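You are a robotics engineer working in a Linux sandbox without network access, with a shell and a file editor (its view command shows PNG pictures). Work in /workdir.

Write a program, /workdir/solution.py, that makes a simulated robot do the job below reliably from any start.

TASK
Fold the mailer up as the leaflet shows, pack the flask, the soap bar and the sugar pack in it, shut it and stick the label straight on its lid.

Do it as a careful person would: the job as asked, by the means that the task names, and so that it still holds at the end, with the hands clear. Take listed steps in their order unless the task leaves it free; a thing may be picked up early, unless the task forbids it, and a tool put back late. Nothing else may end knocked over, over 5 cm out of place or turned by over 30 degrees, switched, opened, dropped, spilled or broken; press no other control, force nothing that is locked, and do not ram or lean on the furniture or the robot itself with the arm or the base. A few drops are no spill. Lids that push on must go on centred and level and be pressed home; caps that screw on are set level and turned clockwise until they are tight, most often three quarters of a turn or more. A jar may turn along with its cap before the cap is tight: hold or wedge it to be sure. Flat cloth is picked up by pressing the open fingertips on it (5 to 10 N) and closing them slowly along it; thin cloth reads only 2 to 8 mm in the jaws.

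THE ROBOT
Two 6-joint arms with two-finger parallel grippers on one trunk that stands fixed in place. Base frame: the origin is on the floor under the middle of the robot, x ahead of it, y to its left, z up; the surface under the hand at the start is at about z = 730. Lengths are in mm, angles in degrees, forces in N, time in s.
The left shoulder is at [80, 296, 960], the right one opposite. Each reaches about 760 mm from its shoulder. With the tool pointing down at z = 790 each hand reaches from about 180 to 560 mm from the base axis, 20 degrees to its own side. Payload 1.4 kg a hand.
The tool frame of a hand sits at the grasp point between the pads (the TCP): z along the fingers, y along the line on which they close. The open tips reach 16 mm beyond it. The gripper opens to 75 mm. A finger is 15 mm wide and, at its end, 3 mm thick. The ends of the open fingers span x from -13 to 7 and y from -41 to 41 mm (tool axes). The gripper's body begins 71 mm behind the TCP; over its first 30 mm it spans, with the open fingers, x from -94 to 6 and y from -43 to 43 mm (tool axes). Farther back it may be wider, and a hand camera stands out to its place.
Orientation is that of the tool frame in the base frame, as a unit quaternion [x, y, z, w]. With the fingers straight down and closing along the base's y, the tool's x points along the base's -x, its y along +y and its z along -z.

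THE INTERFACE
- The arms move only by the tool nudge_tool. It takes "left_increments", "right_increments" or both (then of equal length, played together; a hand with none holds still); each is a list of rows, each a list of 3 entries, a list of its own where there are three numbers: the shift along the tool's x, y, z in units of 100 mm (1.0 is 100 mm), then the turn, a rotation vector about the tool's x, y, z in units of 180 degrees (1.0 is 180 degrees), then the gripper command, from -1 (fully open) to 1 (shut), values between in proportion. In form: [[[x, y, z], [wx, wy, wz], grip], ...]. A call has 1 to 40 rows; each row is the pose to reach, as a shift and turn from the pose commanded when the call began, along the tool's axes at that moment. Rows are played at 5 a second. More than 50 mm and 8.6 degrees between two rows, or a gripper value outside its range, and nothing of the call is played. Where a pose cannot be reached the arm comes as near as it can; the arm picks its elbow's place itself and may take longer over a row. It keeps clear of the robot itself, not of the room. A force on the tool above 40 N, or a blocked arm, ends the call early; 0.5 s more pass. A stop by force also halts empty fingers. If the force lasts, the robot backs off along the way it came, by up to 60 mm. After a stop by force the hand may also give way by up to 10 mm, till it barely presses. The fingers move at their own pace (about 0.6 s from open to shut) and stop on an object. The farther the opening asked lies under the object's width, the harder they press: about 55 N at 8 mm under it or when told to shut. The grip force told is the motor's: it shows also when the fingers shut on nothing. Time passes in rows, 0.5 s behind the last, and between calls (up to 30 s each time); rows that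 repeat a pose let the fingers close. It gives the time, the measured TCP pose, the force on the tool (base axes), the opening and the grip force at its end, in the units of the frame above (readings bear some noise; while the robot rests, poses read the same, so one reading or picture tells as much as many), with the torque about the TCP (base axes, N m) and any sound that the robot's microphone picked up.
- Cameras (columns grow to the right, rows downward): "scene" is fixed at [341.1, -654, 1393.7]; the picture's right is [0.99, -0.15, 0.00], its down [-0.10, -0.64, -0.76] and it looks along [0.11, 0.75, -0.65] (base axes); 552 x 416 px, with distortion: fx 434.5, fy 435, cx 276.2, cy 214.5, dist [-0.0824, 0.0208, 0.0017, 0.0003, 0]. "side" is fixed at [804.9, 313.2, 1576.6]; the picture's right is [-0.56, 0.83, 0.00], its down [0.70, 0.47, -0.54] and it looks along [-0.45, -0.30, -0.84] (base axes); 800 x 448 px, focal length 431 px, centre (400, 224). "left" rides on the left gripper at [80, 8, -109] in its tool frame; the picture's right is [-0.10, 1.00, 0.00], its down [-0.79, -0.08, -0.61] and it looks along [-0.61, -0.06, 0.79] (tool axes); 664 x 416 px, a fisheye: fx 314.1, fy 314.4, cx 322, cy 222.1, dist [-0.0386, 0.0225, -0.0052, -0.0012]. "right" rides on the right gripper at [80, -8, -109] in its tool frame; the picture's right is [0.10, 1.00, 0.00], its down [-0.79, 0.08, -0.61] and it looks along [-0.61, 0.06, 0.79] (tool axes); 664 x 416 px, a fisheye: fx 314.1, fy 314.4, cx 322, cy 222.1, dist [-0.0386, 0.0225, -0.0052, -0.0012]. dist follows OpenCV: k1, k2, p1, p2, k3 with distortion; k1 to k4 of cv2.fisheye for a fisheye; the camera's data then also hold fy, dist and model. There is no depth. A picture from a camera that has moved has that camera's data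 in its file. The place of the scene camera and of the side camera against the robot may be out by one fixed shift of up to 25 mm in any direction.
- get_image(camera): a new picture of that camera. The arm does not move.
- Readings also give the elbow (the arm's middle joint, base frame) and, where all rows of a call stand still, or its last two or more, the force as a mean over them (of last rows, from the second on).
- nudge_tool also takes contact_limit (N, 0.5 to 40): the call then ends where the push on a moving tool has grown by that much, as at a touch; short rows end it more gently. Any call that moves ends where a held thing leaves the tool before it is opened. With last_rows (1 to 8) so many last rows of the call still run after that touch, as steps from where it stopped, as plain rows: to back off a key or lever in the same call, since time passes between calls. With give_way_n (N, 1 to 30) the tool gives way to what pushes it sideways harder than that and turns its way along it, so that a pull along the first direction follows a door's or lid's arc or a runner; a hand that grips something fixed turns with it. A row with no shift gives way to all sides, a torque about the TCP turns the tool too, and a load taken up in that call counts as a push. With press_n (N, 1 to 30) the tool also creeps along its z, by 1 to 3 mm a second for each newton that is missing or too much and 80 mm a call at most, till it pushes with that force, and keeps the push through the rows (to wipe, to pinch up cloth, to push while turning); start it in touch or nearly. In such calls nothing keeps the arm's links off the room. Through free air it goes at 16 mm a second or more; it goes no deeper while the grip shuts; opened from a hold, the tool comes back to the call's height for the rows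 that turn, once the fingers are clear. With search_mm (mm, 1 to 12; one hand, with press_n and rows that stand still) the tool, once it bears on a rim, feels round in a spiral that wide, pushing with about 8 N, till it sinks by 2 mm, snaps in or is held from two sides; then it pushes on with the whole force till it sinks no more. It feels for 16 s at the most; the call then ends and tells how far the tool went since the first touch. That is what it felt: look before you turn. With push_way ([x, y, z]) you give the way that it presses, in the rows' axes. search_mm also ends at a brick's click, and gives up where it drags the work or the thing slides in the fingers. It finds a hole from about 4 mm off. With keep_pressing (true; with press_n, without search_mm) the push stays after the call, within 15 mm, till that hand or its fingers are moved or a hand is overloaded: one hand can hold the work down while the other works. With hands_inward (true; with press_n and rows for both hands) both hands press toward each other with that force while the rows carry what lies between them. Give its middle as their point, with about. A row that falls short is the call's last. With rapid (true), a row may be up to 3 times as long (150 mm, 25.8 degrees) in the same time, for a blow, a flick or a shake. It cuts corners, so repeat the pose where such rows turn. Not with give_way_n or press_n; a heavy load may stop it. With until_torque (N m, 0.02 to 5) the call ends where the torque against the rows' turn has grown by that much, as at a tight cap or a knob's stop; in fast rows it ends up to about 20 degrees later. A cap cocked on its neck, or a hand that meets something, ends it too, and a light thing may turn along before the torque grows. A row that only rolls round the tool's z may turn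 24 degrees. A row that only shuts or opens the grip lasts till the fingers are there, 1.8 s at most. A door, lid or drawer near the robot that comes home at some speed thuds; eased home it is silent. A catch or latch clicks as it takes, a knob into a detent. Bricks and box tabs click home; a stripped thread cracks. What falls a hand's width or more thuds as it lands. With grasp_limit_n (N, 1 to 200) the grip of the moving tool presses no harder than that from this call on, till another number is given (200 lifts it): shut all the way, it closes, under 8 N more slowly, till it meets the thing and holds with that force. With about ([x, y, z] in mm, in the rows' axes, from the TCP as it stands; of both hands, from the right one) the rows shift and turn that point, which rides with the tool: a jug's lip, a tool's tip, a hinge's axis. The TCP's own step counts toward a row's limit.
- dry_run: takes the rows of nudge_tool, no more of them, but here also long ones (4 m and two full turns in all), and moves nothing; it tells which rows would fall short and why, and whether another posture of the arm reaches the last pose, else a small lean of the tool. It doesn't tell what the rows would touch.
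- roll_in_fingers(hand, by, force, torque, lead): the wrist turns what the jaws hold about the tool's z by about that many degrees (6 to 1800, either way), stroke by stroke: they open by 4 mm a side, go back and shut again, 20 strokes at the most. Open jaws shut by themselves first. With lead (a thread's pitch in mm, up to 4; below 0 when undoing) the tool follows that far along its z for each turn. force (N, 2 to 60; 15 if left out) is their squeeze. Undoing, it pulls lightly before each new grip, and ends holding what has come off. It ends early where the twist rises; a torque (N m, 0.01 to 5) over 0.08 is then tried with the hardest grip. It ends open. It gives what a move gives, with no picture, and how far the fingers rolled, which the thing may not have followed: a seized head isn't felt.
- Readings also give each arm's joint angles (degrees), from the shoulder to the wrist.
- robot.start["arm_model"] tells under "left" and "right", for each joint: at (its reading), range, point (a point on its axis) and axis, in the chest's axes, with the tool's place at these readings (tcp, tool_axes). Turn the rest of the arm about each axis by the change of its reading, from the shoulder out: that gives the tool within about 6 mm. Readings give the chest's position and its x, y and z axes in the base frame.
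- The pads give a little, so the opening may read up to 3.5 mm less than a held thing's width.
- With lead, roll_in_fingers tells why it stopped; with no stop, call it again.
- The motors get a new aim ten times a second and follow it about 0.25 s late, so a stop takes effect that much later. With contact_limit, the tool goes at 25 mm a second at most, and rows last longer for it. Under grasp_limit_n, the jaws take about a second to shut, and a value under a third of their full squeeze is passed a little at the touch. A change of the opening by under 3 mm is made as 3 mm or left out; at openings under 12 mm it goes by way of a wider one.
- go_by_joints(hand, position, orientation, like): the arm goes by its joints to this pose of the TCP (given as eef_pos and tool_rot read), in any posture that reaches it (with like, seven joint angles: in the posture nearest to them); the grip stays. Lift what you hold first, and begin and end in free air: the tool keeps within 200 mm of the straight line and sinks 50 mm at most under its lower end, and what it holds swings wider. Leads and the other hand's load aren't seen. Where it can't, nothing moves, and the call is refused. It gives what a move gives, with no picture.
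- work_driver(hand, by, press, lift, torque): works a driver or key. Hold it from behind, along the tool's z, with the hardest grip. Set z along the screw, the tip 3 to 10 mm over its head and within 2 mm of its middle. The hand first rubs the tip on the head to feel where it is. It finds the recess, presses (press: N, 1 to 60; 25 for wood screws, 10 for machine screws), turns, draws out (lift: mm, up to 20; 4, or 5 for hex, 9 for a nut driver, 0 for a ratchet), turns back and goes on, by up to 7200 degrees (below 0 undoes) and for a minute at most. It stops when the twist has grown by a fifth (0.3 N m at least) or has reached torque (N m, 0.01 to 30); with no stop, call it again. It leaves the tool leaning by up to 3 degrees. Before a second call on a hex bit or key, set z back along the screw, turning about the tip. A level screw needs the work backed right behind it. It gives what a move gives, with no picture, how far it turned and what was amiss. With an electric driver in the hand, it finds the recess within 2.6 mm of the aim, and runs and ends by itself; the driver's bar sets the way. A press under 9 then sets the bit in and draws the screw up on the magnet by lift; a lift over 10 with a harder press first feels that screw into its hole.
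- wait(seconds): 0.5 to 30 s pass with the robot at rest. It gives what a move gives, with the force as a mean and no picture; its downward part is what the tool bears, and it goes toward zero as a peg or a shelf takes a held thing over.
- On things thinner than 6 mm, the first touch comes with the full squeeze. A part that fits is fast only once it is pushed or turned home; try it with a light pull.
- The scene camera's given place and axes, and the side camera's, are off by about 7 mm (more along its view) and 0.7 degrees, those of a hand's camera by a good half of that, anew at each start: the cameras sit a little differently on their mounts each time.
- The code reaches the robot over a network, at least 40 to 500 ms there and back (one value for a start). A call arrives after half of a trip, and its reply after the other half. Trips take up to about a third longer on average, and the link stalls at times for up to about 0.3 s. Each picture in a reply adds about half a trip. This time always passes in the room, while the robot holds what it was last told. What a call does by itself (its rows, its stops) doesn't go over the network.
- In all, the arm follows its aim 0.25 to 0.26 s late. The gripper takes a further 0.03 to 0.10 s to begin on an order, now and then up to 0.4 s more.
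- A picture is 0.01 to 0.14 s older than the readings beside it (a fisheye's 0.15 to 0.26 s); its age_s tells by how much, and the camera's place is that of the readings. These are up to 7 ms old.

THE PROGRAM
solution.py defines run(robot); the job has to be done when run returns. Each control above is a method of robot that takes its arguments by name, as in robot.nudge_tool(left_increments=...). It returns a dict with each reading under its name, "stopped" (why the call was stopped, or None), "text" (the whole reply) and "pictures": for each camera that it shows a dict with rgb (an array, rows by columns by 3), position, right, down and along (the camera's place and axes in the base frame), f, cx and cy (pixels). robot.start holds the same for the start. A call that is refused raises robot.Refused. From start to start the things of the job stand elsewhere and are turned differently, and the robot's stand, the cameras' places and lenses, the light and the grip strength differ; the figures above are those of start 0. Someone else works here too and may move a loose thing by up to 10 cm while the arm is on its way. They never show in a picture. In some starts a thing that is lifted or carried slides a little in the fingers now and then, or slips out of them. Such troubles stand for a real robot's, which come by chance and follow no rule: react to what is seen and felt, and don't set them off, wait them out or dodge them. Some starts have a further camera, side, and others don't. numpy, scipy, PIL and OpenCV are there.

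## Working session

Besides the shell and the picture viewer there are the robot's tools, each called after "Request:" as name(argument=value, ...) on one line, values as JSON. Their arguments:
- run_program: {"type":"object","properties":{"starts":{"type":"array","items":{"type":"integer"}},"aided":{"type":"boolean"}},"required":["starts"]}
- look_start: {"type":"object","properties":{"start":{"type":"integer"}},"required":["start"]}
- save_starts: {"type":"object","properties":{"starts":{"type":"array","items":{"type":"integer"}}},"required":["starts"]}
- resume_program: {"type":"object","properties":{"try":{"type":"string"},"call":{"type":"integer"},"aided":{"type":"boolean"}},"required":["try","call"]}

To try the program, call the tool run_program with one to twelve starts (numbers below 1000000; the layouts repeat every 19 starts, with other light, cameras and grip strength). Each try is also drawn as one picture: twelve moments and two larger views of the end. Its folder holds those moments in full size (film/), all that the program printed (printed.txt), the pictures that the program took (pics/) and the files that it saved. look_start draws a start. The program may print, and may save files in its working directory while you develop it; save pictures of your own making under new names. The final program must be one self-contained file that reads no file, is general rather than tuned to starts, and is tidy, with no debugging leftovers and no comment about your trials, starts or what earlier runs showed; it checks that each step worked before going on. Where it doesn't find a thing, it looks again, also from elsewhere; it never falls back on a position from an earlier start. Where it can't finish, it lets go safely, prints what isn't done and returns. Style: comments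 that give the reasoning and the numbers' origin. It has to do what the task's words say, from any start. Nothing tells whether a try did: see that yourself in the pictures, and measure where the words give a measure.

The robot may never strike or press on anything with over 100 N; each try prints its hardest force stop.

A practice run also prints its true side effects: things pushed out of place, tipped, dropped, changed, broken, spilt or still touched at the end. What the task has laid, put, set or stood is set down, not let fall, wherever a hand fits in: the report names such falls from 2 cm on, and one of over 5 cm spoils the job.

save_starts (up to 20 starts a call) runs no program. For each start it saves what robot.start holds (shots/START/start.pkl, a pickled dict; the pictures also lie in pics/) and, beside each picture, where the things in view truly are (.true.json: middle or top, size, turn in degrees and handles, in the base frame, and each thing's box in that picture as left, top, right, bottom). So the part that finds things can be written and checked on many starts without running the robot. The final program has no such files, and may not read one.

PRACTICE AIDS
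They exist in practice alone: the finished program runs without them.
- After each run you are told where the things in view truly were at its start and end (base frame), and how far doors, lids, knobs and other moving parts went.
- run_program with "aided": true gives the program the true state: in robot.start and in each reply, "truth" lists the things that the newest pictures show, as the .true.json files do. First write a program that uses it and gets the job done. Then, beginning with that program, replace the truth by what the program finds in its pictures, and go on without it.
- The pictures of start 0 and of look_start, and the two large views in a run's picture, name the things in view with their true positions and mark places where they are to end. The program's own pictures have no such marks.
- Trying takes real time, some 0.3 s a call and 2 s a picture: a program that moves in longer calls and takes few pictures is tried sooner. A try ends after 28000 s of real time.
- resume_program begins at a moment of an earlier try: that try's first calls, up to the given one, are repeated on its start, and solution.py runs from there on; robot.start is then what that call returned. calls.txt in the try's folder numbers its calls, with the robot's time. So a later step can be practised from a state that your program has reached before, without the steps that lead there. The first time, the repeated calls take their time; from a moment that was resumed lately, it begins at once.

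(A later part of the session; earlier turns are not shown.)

```bash
cd /workdir; ls; ls src exp tools; wc -l src/*.py exp/common.py; cat exp/common.py; cat exp/p14.py
```

```text
exp
pics
runs
shots
solution.py
src
start0
tools
v
exp:
common.py
e1.py
e2.py
e3.py
e4.py
g1.py
g2.py
g3.py
p1.py
p10.py
p11.py
p12.py
p13.py
p14.py
p2.py
p3.py
p4.py
p5.py
p6.py
p7.py
p8.py
p9.py

src:
ORDER
arm.py
base.py
bot.py
cam.py
dev.py
model.py
shape.py
track.py

tools:
an1.py
build.py
bundle.py
cal1.py
cal2.py
carve.py
guard.py
guard2.py
lib.py
mock.py
pics.py
show.py
  108 src/arm.py
   78 src/base.py
  114 src/bot.py
   66 src/cam.py
   60 src/dev.py
  112 src/model.py
   54 src/shape.py
  159 src/track.py
   72 exp/common.py
  823 total

def ori(yaw, pitch=0, side=0, roll=0):
    return rot('z', yaw) @ rot('y', -pitch) @ rot('x', side) @ rot('z', roll) @ DOWN

def report(d, b, h):
    a = b.arms[h]
    d.say(h, 'err', (a.true_pose()[:3,3]-a.true_pose(a.goal,0)[:3,3]).round(1), 'lag', a.told-a.q, 'F', a.force)

def looker(d, b):
    tr = b.tracker
    def look(c, data=None):
        p = b.picture(c, data); tr.observe(c, p); f = getattr(p, 'fit', (0,0,0,np.zeros(6)))
        d.say('look', c, f[0], f[1], round(float(f[2]),1), f[3], tr.x[tr.block['mailer'][[0,1,5]]]); return p
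    return look

def calibrate(d, b):
    tr = b.tracker; look = looker(d, b)
    m = d.truth['mailer']; tr.x[tr.block['mailer'][[0,1,5]]] = [*m['centre'][:2], m['yaw']]
    for c in ('scene', 'side', 'right', 'left'): look(c, d.start['pictures'][c])
    b.anchor('left', pose([300, 400, 960], ori(0)))
    b.anchor('right', pose([300, -200, 940], ori(0)))
    for h, sg in (('right', -1), ('left', 1)):
        for p, o in (([330,sg*80,900],(0,0,0)), ([420,sg*20,830],(10,15,50)), ([300,sg*20,830],(-10,-15,-50)), ([440,sg*120,820],(25,0,0)), ([330,sg*-30,800],(-10,0,0)), ([350,sg*100,850],(0,25,sg*80))):
            az = np.degrees(np.arctan2(p[1]-sg*300, p[0]-60))
            b.go(h, pose(p, ori(az, *o))); look(h)
        b.go(h, pose([300, sg*200, 950], ori(0)), pose([300, sg*380, 950], ori(0)))
    look('scene'); look('side')

TIP = np.array([0, 0, 16.0])
def axes(z, x):
    z = unit(z); x = unit(np.asarray(x, float) - np.dot(x, z) * z)
    return np.c_[x, np.cross(z, x), z]
def hand_at(M, p, R, point=TIP):
    return M @ pose(p, R) @ pose(-np.asarray(point, float))
def where(b, h, M, point=TIP):
    return apply(inv(M) @ b.arms[h].true_pose(), point).round(1)
def watch(b, h, M, eye, target, up=(0, 0, 1)):
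    """put the hand's camera at eye looking at target (mailer frame)"""
    z = unit(np.subtract(target, eye)); x = unit(np.cross(z, up)); y = np.cross(z, x)
    return M @ pose(eye, np.c_[-x, -y, z]) @ inv(b.arms[h].lens)
def rows_to(b, h, poses, opening):
    a = b.arms[h]; back = inv(a.read_pose(a.told)); out = []
    for T in poses:
        s = untwist(back @ T); out.append([(s[:3] / 100).tolist(), (s[3:] / 180).tolist(), 1 - opening / 37.5])
    return out
def lean(az, deg):
    """tool z for a hand whose fingers point towards azimuth az (mailer frame), deg off vertical"""
    return rot('z', az) @ rot('y', -deg) @ [0, 0, -1.]
def hold(b, h, M, p, R, via=None, force=20, opening=40):
    b.go(h, *(via or []), hand_at(M, [*p, 90], R), hand_at(M, [*p, 25], R), opening=opening)
    b.go(h, hand_at(M, [*p, 8], R), hand_at(M, [*p, 4], R), speed=5); b.go(h, hand_at(M, [*p, 4], R), push=[0, 0, -force], hold=4)
def unhold(b, h, M, p, R):
    b.go(h, hand_at(M, [*p, 4], R), push=[0, 0, 0]); b.go(h, hand_at(M, [*p, 100], R))
def cs(t): return np.cos(np.radians(t)), np.sin(np.radians(t))
def prise(d, b, h, M, name, edge, out, xdir, grip, down, passes, back=71):
    A = b.arms[h]; out = np.array([*out, 0.]); edge = np.array([*edge, 0.]); R = axes([0, 0, -1], [*xdir, 0]); s = -np.sign(R[:, 1] @ out)
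    ax = np.cross(out, [0, 0, 1.])
    def T(a, o, Z=3): return hand_at(M, edge - out * back + [0, 0, Z], from_rotvec(ax * np.radians(a)) @ R, [0, s * o / 2, 16])
    def st():
        i, o = [where(b, h, M, [0, k * A.width / 2, 16]) for k in (s, -s)]
        return f"({(i - edge) @ out:.1f} {(o - edge) @ out:.1f} z{o[2]:.1f} w{A.width} f{A.squeeze} a{d.truth.get('mailer ' + name, {}).get('now')})"
    b.go(h, T(0, 75, 40), opening=75); b.picture(h); b.go(h, T(-2, 75, 15), T(-2, 75), speed=6)
    A.contact = [0, s * 37.5, 16]
    b.go(h, T(-3, 75), push=[0, 0, -down]); o = [st()]
    for tops in passes:
        b.go(h, T(-3, back), opening=0, grasp_limit_n=grip, hold=6); o.append(st())
        w = A.width if A.width > 40 else 68
        for a in tops:
            b.go(h, T(a, w), speed=6, hold=1); o.append(st())
            if A.width < w - 12: break
        b.go(h, T(a, 75), opening=75, hold=3); b.go(h, T(-3, 75), speed=6); d.say(name, grip, down, *o, d.angles()); o = []
    b.go(h, T(-3, 75), push=[0, 0, 0]); b.go(h, T(-3, 75, 60)); A.contact = TIP
def experiment(d):
    b = d.restore(); tr = b.tracker; M = tr.M; look = looker(d, b); L = b.arms['left']
    R = axes([0, 0, -1], [-1, 0, 0]); sgn = -np.sign(R[1, 1])
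    def P(a, o, Z=3): return hand_at(M, [-50, -53, Z], rot('x', -a) @ R, [0, -sgn * o / 2, 16])
    def s2(tag): d.say(tag, L.width, L.squeeze, where(b, 'left', M, [0, -sgn * L.width / 2, 16]), where(b, 'left', M, [0, sgn * L.width / 2, 16]), d.angles())
    b.go('left', P(0, 75, 40), P(0, 75, 10), opening=75); b.go('left', P(0, 75), speed=4); L.contact = [0, -sgn * 37.5, 16]
    b.go('left', P(0, 75), push=[0, 0, -20]); s2('down')
    b.go('left', P(0, 68), opening=0, grasp_limit_n=12, hold=6); s2('shut')
    for a in (10, 20, 30, 40):
        b.go('left', P(a, L.width), speed=6); s2(a)
    b.go('left', P(40, 75), opening=[75]); b.go('left', P(0, 75), speed=6); s2('open')
    for o in (62, 54, 46, 38, 28, 18, 3):
        L.contact = [0, -sgn * o / 2, 16]; b.go('left', P(0, o), opening=[o], speed=5, hold=3, grasp_limit_n=25); s2(o)
    b.go('left', P(0, 3), opening=0, push=[0, 0, -6]); d.mark('pinched')
    for a in (15, 30, 40):
        b.go('left', P(a, 3), speed=6); s2(a); d.say(L.force, b.reply['left_moment'], L.told - L.q)
    b.go('left', P(0, 3), push=[0, 0, 0]); b.go('left', P(0, 3), opening=50); b.go('left', P(0, 3, 90)); s2('free'); L.contact = TIP; d.mark('up')
    RH = axes(lean(180, 35), [1, 0, 0])
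    def T(ln, Y, Z, o=40): return hand_at(M, [-70, Y, Z], rot('x', ln) @ rot('y', -30) @ R, [0, sgn * o / 2, 16])
    def st(tag, pic=False):
        if pic: b.picture('scene')
        d.say(tag, where(b, 'left', M, [0, sgn * L.width / 2, 16]), L.force, L.told - L.q, d.angles())
    b.go('left', T(0, -100, 90), opening=40); hold(b, 'right', M, (60, 25), RH, [pose([330, -300, 900], ori(60, 10))], opening=50)
    def face(t): c, s = cs(t); return T(0, -59 - 48 * c - 1.5 * s, 4.5 + 48 * s - 1.5 * c)
    b.go('left', face(50), face(70), face(90), speed=8); st(90)
    b.go('left', face(110), face(130), speed=8); st('130', 1)
    for t in (145, 160, 170, 180):
        b.go('left', face(t), speed=6, push=[0, 0, -(t - 100) / 10]); st(t, t == 180)
    b.go('left', face(170), push=[0, 0, 0])
    b.go('left', *[face(t) for t in range(160, 69, -15)], speed=8); b.go('left', T(0, -85, 90)); st('free', 1)
    d.wait(seconds=10); st('later'); d.mark('stand')
    for t in (70, 50, 25):
        b.go('left', T(0, -20, 90, 0), T(0, -20, 50, 0), opening=0)
        b.go('left', *[T(0, -59 - 50 * cs(u)[0] + 3, 7 + 50 * cs(u)[1], 0) for u in np.linspace(95, t, 5)], speed=8); st(('back', t))
        b.go('left', T(0, -40, 60, 0), T(0, -20, 90, 0), speed=10); st('free')
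```

```bash
cd /workdir; cat src/base.py src/model.py src/arm.py src/bot.py
```

```text
import numpy as np
import cv2
from scipy.ndimage import gaussian_filter1d
from scipy.optimize import least_squares
from scipy.spatial.distance import cdist
from scipy.spatial.transform import Rotation

HANDS = ('left', 'right')
TABLE = 730.0
DOWN = np.diag([-1.0, 1.0, -1.0])      # tool pointing down, camera towards the robot


class Failure(Exception):
    """A step could not be done or did not hold."""


# ---------------------------------------------------------------- geometry

def from_rotvec(w):
    return cv2.Rodrigues(np.asarray(w, float))[0]


def rotvec(R):
    return Rotation.from_matrix(R).as_rotvec()


def rot(axis, deg):
    return from_rotvec(np.eye(3)['xyz'.index(axis)] * np.radians(deg))


def pose(p=(0, 0, 0), R=None):
    T = np.eye(4)
    T[:3, 3] = p
    if R is not None:
        T[:3, :3] = R
    return T


def twist(v):
    """A small pose from a shift (mm) and a rotation vector (degrees)."""
    return pose(v[:3], from_rotvec(np.radians(v[3:])))


def untwist(T):
    return np.r_[T[:3, 3], np.degrees(rotvec(T[:3, :3]))]


def turn_about(point, axis, deg):
    R = from_rotvec(np.asarray(axis, float) * np.radians(deg))
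    return pose(point - R @ point, R)


def inv(T):
    return pose(-T[:3, :3].T @ T[:3, 3], T[:3, :3].T)


def apply(T, pts):
    return np.asarray(pts, float) @ T[:3, :3].T + T[:3, 3]


def unit(v):
    v = np.asarray(v, float)
    return v / (np.linalg.norm(v, axis=-1, keepdims=True) + 1e-12)


def between(A, B, t):
    R = A[:3, :3] @ from_rotvec(t * rotvec(A[:3, :3].T @ B[:3, :3]))
    return pose(A[:3, 3] + t * (B[:3, 3] - A[:3, 3]), R)


def gap(A, B):
    """Distance (mm) and angle (degrees) between two poses."""
    cosine = (np.trace(A[:3, :3].T @ B[:3, :3]) - 1) / 2
    return np.linalg.norm(A[:3, 3] - B[:3, 3]), np.degrees(np.arccos(np.clip(cosine, -1, 1)))


def wrap(deg):
    return (deg + 180) % 360 - 180


# ---------------------------------------------------------------- the mailer
# Mailer frame: origin under the middle of the floor panel, X to the right, Y to the back, Z up.
# Outlines are those of the flat blank in mm, measured in rectified close-up pictures.

CARD = 3.0


class Panel:
    """A rigid piece of the blank, hinged to its parent along a crease."""

    def __init__(self, parent, at, out, outline):
        self.parent = parent
        self.out = np.array([*out, 0.0])                 # from the crease into the panel
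        self.at = self.out * at + [0, 0, CARD / 2]       # a point on the crease
        self.axis = np.cross(self.out, [0, 0, 1.0])      # a positive turn raises the panel
        self.outline = np.array(outline, float)
        if cv2.contourArea(self.outline.astype(np.float32), True) < 0:
            self.outline = self.outline[::-1]


def make_panels():
    def across(half):
        return half + [(-x, y) for x, y in half[::-1]]

    def along(half):
        return half + [(x, -y) for x, y in half[::-1]]

    panels = {
        'floor': Panel(None, 0, (0, 1), across([(103.3, -59), (103.3, 59)])),
        'front': Panel('floor', 59, (0, -1), across([(101.5, -59), (101.5, -123), (11, -123), (7.8, -115.2), (1, -112)])),
        'back': Panel('floor', 59, (0, 1), across([(101.5, 59), (101.5, 122.3)])),
        'lid': Panel('back', 122, (0, 1), across([(94, 122.3), (94, 239)])),
        'tuck': Panel('lid', 237.3, (0, 1), across([(89, 239), (89, 277), (86.3, 287), (79, 294.3), (69, 297)])),
    }
    ear = [(101.5, 62.8), (152.5, 62.8), (156.5, 66.7), (156.5, 105), (131.5, 119), (101.5, 120.8)]
    wing = [(94, 126), (100, 126.5), (112, 131.5), (130, 148.5), (147.8, 174.5), (147.8, 213.2), (94, 232.5)]
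    for side, s in (('left', -1), ('right', 1)):
        for name, parent, at, outline in (
                ('front ear', 'front', 99.9, [(x, -y) for x, y in ear]),
                ('back ear', 'back', 99.9, ear),
                ('wing', 'lid', 92.1, wing),
                ('outer', 'floor', 103.3, along([(103.3, 61), (167.5, 61)])),
                ('top', side + ' outer', 166.3, along([(167.5, 57), (174, 56.8)])),
                ('inner', side + ' top', 173.1, along([(174, 56.8), (236.8, 53.8)]))):
            panels[side + ' ' + name] = Panel(parent, at, (s, 0), [(s * x, y) for x, y in outline])
    return panels


PANELS = make_panels()
CREASES = list(PANELS)[1:]
SLOTS = [[(sx * x, sy * y) for x, y in ((95.8, 18.8), (95.8, 43.7), (100.3, 43.7), (100.3, 18.8))]
         for sx in (-1, 1) for sy in (-1, 1)]


def panel_poses(M, angles):
    """Where each panel's flat outline has got to, for the mailer's pose and its crease angles."""
    poses = {'floor': M}
    for name in CREASES:
        p = PANELS[name]
        poses[name] = poses[p.parent] @ turn_about(p.at, p.axis, angles.get(name, 0.0))
    return poses


def inside(polygon, pts):
    """Even-odd test of many points against one polygon."""
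    x, y = pts[..., 0], pts[..., 1]
    result = np.zeros(x.shape, bool)
    for (x0, y0), (x1, y1) in zip(polygon, np.roll(polygon, -1, 0)):
        if y0 != y1:
            result ^= ((y0 > y) != (y1 > y)) & (x < x0 + (y - y0) * (x1 - x0) / (y1 - y0))
    return result


def make_edges(step=4.0):
    """Points along all panel borders: panel number, place, outward normal."""
    rows = []
    for k, (name, panel) in enumerate(PANELS.items()):
        loops = [panel.outline]
        if name == 'floor':
            loops += [Panel(None, 0, (0, 1), slot).outline[::-1] for slot in SLOTS]
        for loop in loops:
            for a, b in zip(loop, np.roll(loop, -1, 0)):
                length = np.linalg.norm(b - a)
                d = (b - a) / length
                if length > 4:
                    n = max(int(length / step), 1)
                    rows += [[k, *(a + (b - a) * (i + 0.5) / n), d[1], -d[0]] for i in range(n)]
    rows = np.array(rows)
    return rows[:, 0].astype(int), rows[:, 1:3], rows[:, 3:5]


EDGE_PANEL, EDGE_AT, EDGE_OUT = make_edges()


def first_hit(poses, eye, pts):
    """For rays from the eye through pts: how far off the nearest panel is met, and which (-1: none)."""
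    rays = unit(pts - eye)
    best = np.full(len(pts), np.inf)
    which = np.full(len(pts), -1)
    for k, (name, panel) in enumerate(PANELS.items()):
        T = poses[name]
        e = (eye - T[:3, 3]) @ T[:3, :3]
        d = rays @ T[:3, :3]
        t = ((CARD if e[2] > CARD / 2 else 0) - e[2]) / np.where(np.abs(d[:, 2]) < 1e-9, 1e-9, d[:, 2])
        at = e[:2] + d[:, :2] * t[:, None]
        hit = (t > 0) & (t < best) & inside(panel.outline, at)
        if name == 'floor':
            hit &= ~inside(SLOTS[-1], np.abs(at))
        best[hit], which[hit] = t[hit], k
    return best, which


# ---------------------------------------------------------------- the arms

# What lies between a motor reading and the true pose of hand and camera: name, number of values,
# their spread. The task gives "some millimetres and mostly 2 to 6 degrees" for their sum.
ARM_ERRORS = (('zero', 6, (1.5, 1.5, 1.5, 3, 3, 3)),     # joint zeros, degrees
              ('gain', 6, 0.7),                          # degrees per radian of travel
              ('sag', 6, (0.01, 0.05, 0.1, 0.6, 0.6, 0.01)),   # degrees per N m of gravity
              ('play', 6, 0.07),                         # degrees behind the motor, beyond 0.1
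              ('foot', 6, (6, 6, 4, 0.8, 0.8, 0.01)),    # the arm's mount on the trunk
              ('links', 4, 1.2),                         # mm
              ('mount', 6, (3, 3, 4, 0.4, 0.4, 0.4)))    # the camera on the hand
STIFFNESS = np.array([80, 80, 80, 10, 10, 10])            # N m per radian, from force against lag
ARM_SPREAD = np.concatenate([np.broadcast_to(s, n) for _, n, s in ARM_ERRORS])
ARM_SPLIT = np.cumsum([n for _, n, _ in ARM_ERRORS])[:-1]


class Arm:
    """Kinematics of one arm, and what it was last told and last read."""
    USED = [0, 1, 3, 4, 5, 6]       # the model's third joint is a dummy

    def __init__(self, start, hand):
        self.hand = hand
        model = start['arm_model'][hand]
        chest = np.array(start['chest position'], float)
        self.at = np.array(model['at'])[self.USED]
        self.range = np.array(model['range'])[self.USED]
        self.point = np.array(model['point'])[self.USED] + chest
        self.axis = unit(np.array(model['axis'])[self.USED])
        self.home = pose(model['tcp'] + chest, Rotation.from_matrix(np.array(model['tool_axes']).T).as_matrix())
        self.lens = inv(self.home) @ Picture(start['pictures'][hand]).given
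        self.errors = np.zeros(len(ARM_SPREAD))
        self.q = self.at.copy()             # motor readings
        self.told = self.at.copy()          # the command, as joint angles
        self.goal = self.at.copy()          # where the last move was meant to end
        self.way = np.zeros(6)              # which way each joint last ran
        # How far each joint stays behind its command, running backwards and forwards (degrees).
        self.lag = np.array([[0.45, 1.55, 1.05, 0.75, 0.78, 0.7], [0.45, 1.25, 0.75, 0.75, 0.78, 0.7]])
        self.opening = self.width = 75.0
        self.squeeze = 0.0

    def chain(self, q):
        T = np.eye(4)
        points, axes = np.empty((6, 3)), np.empty((6, 3))
        for j in range(6):
            points[j] = T[:3, :3] @ self.point[j] + T[:3, 3]
            axes[j] = T[:3, :3] @ self.axis[j]
            T = T @ turn_about(self.point[j], self.axis[j], q[j] - self.at[j])
        return T @ self.home, points, axes

    def read_pose(self, q):
        """The pose that the robot itself reckons for these joint angles."""
        return self.chain(q)[0]

    def true_pose(self, q=None, way=None, errors=None):
        q = self.q if q is None else q
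        way = self.way if way is None else way
        zero, gain, sag, play, foot, links, _ = np.split(self.errors if errors is None else errors, ARM_SPLIT)
        T, p, a = self.chain(q)
        # Rough link weights (N) are enough: they only shape the sag, whose size is fitted.
        weights = np.array([0, 12, 10, 4.5, 4, 7.5])
        centres = np.array([p[0], (p[1] + p[2]) / 2, (p[2] + p[3]) / 2, p[4], p[5], apply(T, [-38, 0, -100])])
        arms = (np.cumsum((weights[:, None] * centres)[::-1], 0)[::-1] - np.cumsum(weights[::-1])[::-1, None] * p) / 1000
        torque = arms[:, 0] * a[:, 1] - arms[:, 1] * a[:, 0]
        T, p, a = self.chain(q + zero + gain * np.radians(q - self.at) + sag * torque - (0.1 + play) * way)
        T[:3, 3] += links[:3] @ unit(p[2:5] - p[1:4]) + links[3] * a[1]
        return pose(p[0]) @ twist(foot) @ pose(-p[0]) @ T

    def camera(self, q=None, way=None, errors=None):
        errors = self.errors if errors is None else errors
        return self.true_pose(q, way, errors) @ self.lens @ twist(errors[-6:])

    def jacobian(self, q):
        T, p, a = self.chain(q)
        return np.vstack([np.cross(a, T[:3, 3] - p).T, a.T])

    def give(self, q, force):
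        """How far the command has to lie beyond q (degrees) for the fingertips to exert this force."""
        T, p, a = self.chain(q)
        return np.degrees(np.cross(a, apply(T, getattr(self, 'contact', [0, 0, 16])) - p) @ force / 1000 / STIFFNESS)

    def solve(self, T, q, forward=None):
        """Joint angles near q that give pose T, and the miss that is left (mm)."""
        forward = forward or (lambda joints: self.true_pose(joints, 0))
        low, high = self.range[:, 0] + 2.5, self.range[:, 1] - 2.5      # room for the friction lead
        low[2] = 24                                                     # the elbow is straight at 14
        q = np.array(q, float)
        for _ in range(30):
            now = forward(q)
            e = np.r_[T[:3, 3] - now[:3, 3], 200 * rotvec(T[:3, :3] @ now[:3, :3].T)]
            if np.linalg.norm(e) < 0.05:
                break
            J = self.jacobian(q) * np.array([1, 1, 1, 200, 200, 200])[:, None]
            step = np.degrees(np.linalg.solve(J.T @ J + 25 * np.eye(6), J.T @ e))
            new = np.clip(q + step / max(1, np.abs(step).max() / 25), low, high)
            if np.abs(new - q).max() < 1e-3:
                break
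            q = new
        return q, np.linalg.norm(e)

    def take_reading(self, reply):
        q = np.array(reply[self.hand + '_joint angles'], float)[self.USED]
        self.way = np.clip(self.way + (q - self.q) / 0.15, -1, 1)
        self.q = q
        self.width = reply[self.hand + '_grip_width']
        self.squeeze = reply[self.hand + '_grip_force']
        self.force = np.array(reply[self.hand + '_force'], float)


# ---------------------------------------------------------------- moving

class Bot:
    """Moves the hands along true poses, making up for the arms' errors and friction."""

    def __init__(self, robot):
        self.robot = robot
        self.arms = {hand: Arm(robot.start, hand) for hand in HANDS}
        self.tracker = Tracker(self.arms)
        self.cameras = list(robot.start['pictures'])
        self.read(robot.start)

    def read(self, reply):
        self.reply = reply
        for arm in self.arms.values():
            arm.take_reading(reply)

    def anchor(self, hand, T):
        """Go to a pose by the joints: after this the robot's command is known exactly."""
        arm = self.arms[hand]
        q = arm.solve(T, arm.q)[0]
        told = arm.read_pose(q)
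        self.robot.go_by_joints(hand=hand, position=told[:3, 3].tolist(),
                                orientation=Rotation.from_matrix(told[:3, :3]).as_quat().tolist())
        arm.told = arm.goal = q
        self.read(self.robot.wait(seconds=0.5))

    def picture(self, name, data=None):
        picture = Picture(data or self.robot.get_image(camera=name)['pictures'][name])
        if name in HANDS:
            picture.q, picture.way = self.arms[name].q, self.arms[name].way
        picture.T = self.tracker.camera(name, picture)[0]
        return picture

    def look(self, name):
        picture = self.picture(name)
        picture.fitting = self.tracker.observe(name, picture)
        return picture

    def send(self, commands, openings, **options):
        """Play rows of commanded joint angles; returns False if the robot stopped them early."""
        tables = {hand: np.c_[[self.arms[hand].told, *commands[hand]], [self.arms[hand].opening, *openings[hand]]] for hand in commands}
        poses = [[self.arms[hand].read_pose(row[:6]) for row in table] for hand, table in tables.items()]
        lengths = np.max([[np.divide(gap(A, B), (45, 7.5)) for A, B in zip(p, p[1:])] for p in poses], (0, 2))
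        at = np.concatenate([i + np.arange(1, n + 1) / n for i, n in enumerate(lengths.astype(int) + 1)])
        tables = {hand: np.array([np.interp(at, np.arange(len(table)), c) for c in table.T]).T for hand, table in tables.items()}
        commands, openings = {hand: t[:, :6] for hand, t in tables.items()}, {hand: t[:, 6].tolist() for hand, t in tables.items()}
        count = len(at)
        for first in range(0, count, 40):
            rows = {}
            for hand, joints in commands.items():
                arm = self.arms[hand]
                back = inv(arm.read_pose(arm.told))
                rows[hand + '_increments'] = []
                for q, opening in zip(joints[first:first + 40], openings[hand][first:first + 40]):
                    step = untwist(back @ arm.read_pose(q))
                    rows[hand + '_increments'].append([(step[:3] / 100).tolist(), (step[3:] / 180).tolist(), 1 - opening / 37.5])
                    arm.told, arm.opening = q, opening
            self.read(self.robot.nudge_tool(**rows, **options))
            if self.reply['stopped'] or 'out of reach' in self.reply['text']:
                return False
        return True

    def lead(self, arm, joints):
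        """Commands that run ahead of these joint angles by each joint's friction lag."""
        commands, reached = [], arm.q
        for q in joints:
            way = np.clip((q - reached) / 0.15, -1, 1)
            commands.append(q + way * np.where(way > 0, arm.lag[1], arm.lag[0]))
            reached = np.where(np.abs(way) == 1, q, reached)
        return commands

    def move(self, paths, openings=None, pushes=None, speed=25, hold=2, **options):
        """Lead each hand through its poses, all in step; speed is in mm per row (5 rows a second).
        A hand's opening is one value, set at once, or a list with a value for each pose."""
        legs = len(next(iter(paths.values())))
        paths = {hand: [self.arms[hand].true_pose(self.arms[hand].goal, 0)] + list(path) for hand, path in paths.items()}
        stops = {}
        for hand in paths:
            value = (openings or {}).get(hand, self.arms[hand].opening)
            stops[hand] = [value] * (legs + 1) if np.isscalar(value) else [self.arms[hand].opening, *value]
        joints = {hand: [] for hand in paths}
        widths = {hand: [] for hand in paths}
        for leg in range(legs):
            gaps = np.array([gap(path[leg], path[leg + 1]) for path in paths.values()]).max(0)
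            jaws = max(abs(stop[leg + 1] - stop[leg]) for stop in stops.values())
            count = max(int(max(max(gaps[0], jaws) / speed, gaps[1] / min(5, speed / 2))) + 1, 4 if pushes and legs == 1 else 1)
            for hand, path in paths.items():
                arm = self.arms[hand]
                for t in np.arange(1, count + 1) / count:
                    T = between(path[leg], path[leg + 1], t)
                    q, miss = arm.solve(T, joints[hand][-1] if joints[hand] else arm.goal)
                    if miss > 3:
                        raise Failure(f'the {hand} hand cannot reach {T[:3, 3].round()} {q.round()}')
                    joints[hand].append(q)
                    widths[hand].append(float((1 - t) * stops[hand][leg] + t * stops[hand][leg + 1]))
        commands = {}
        self.planned = joints
        for hand, qs in joints.items():
            arm = self.arms[hand]
            before = getattr(arm, 'push', np.zeros(3))
            arm.push = np.array((pushes or {}).get(hand, before), float)
            forces = np.linspace(before, arm.push, len(qs) + 1)[1:]
            commands[hand] = [c + arm.give(q, f) for c, q, f in zip(self.lead(arm, qs), qs, forces)]
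            commands[hand] += commands[hand][-1:] * hold
            widths[hand] += widths[hand][-1:] * hold
            arm.goal = qs[-1]
        return self.send(commands, widths, **options)

    def go(self, hand, *path, opening=None, push=None, **options):
        return self.move({hand: path}, {} if opening is None else {hand: opening},
                         {} if push is None else {hand: push}, **options)
```

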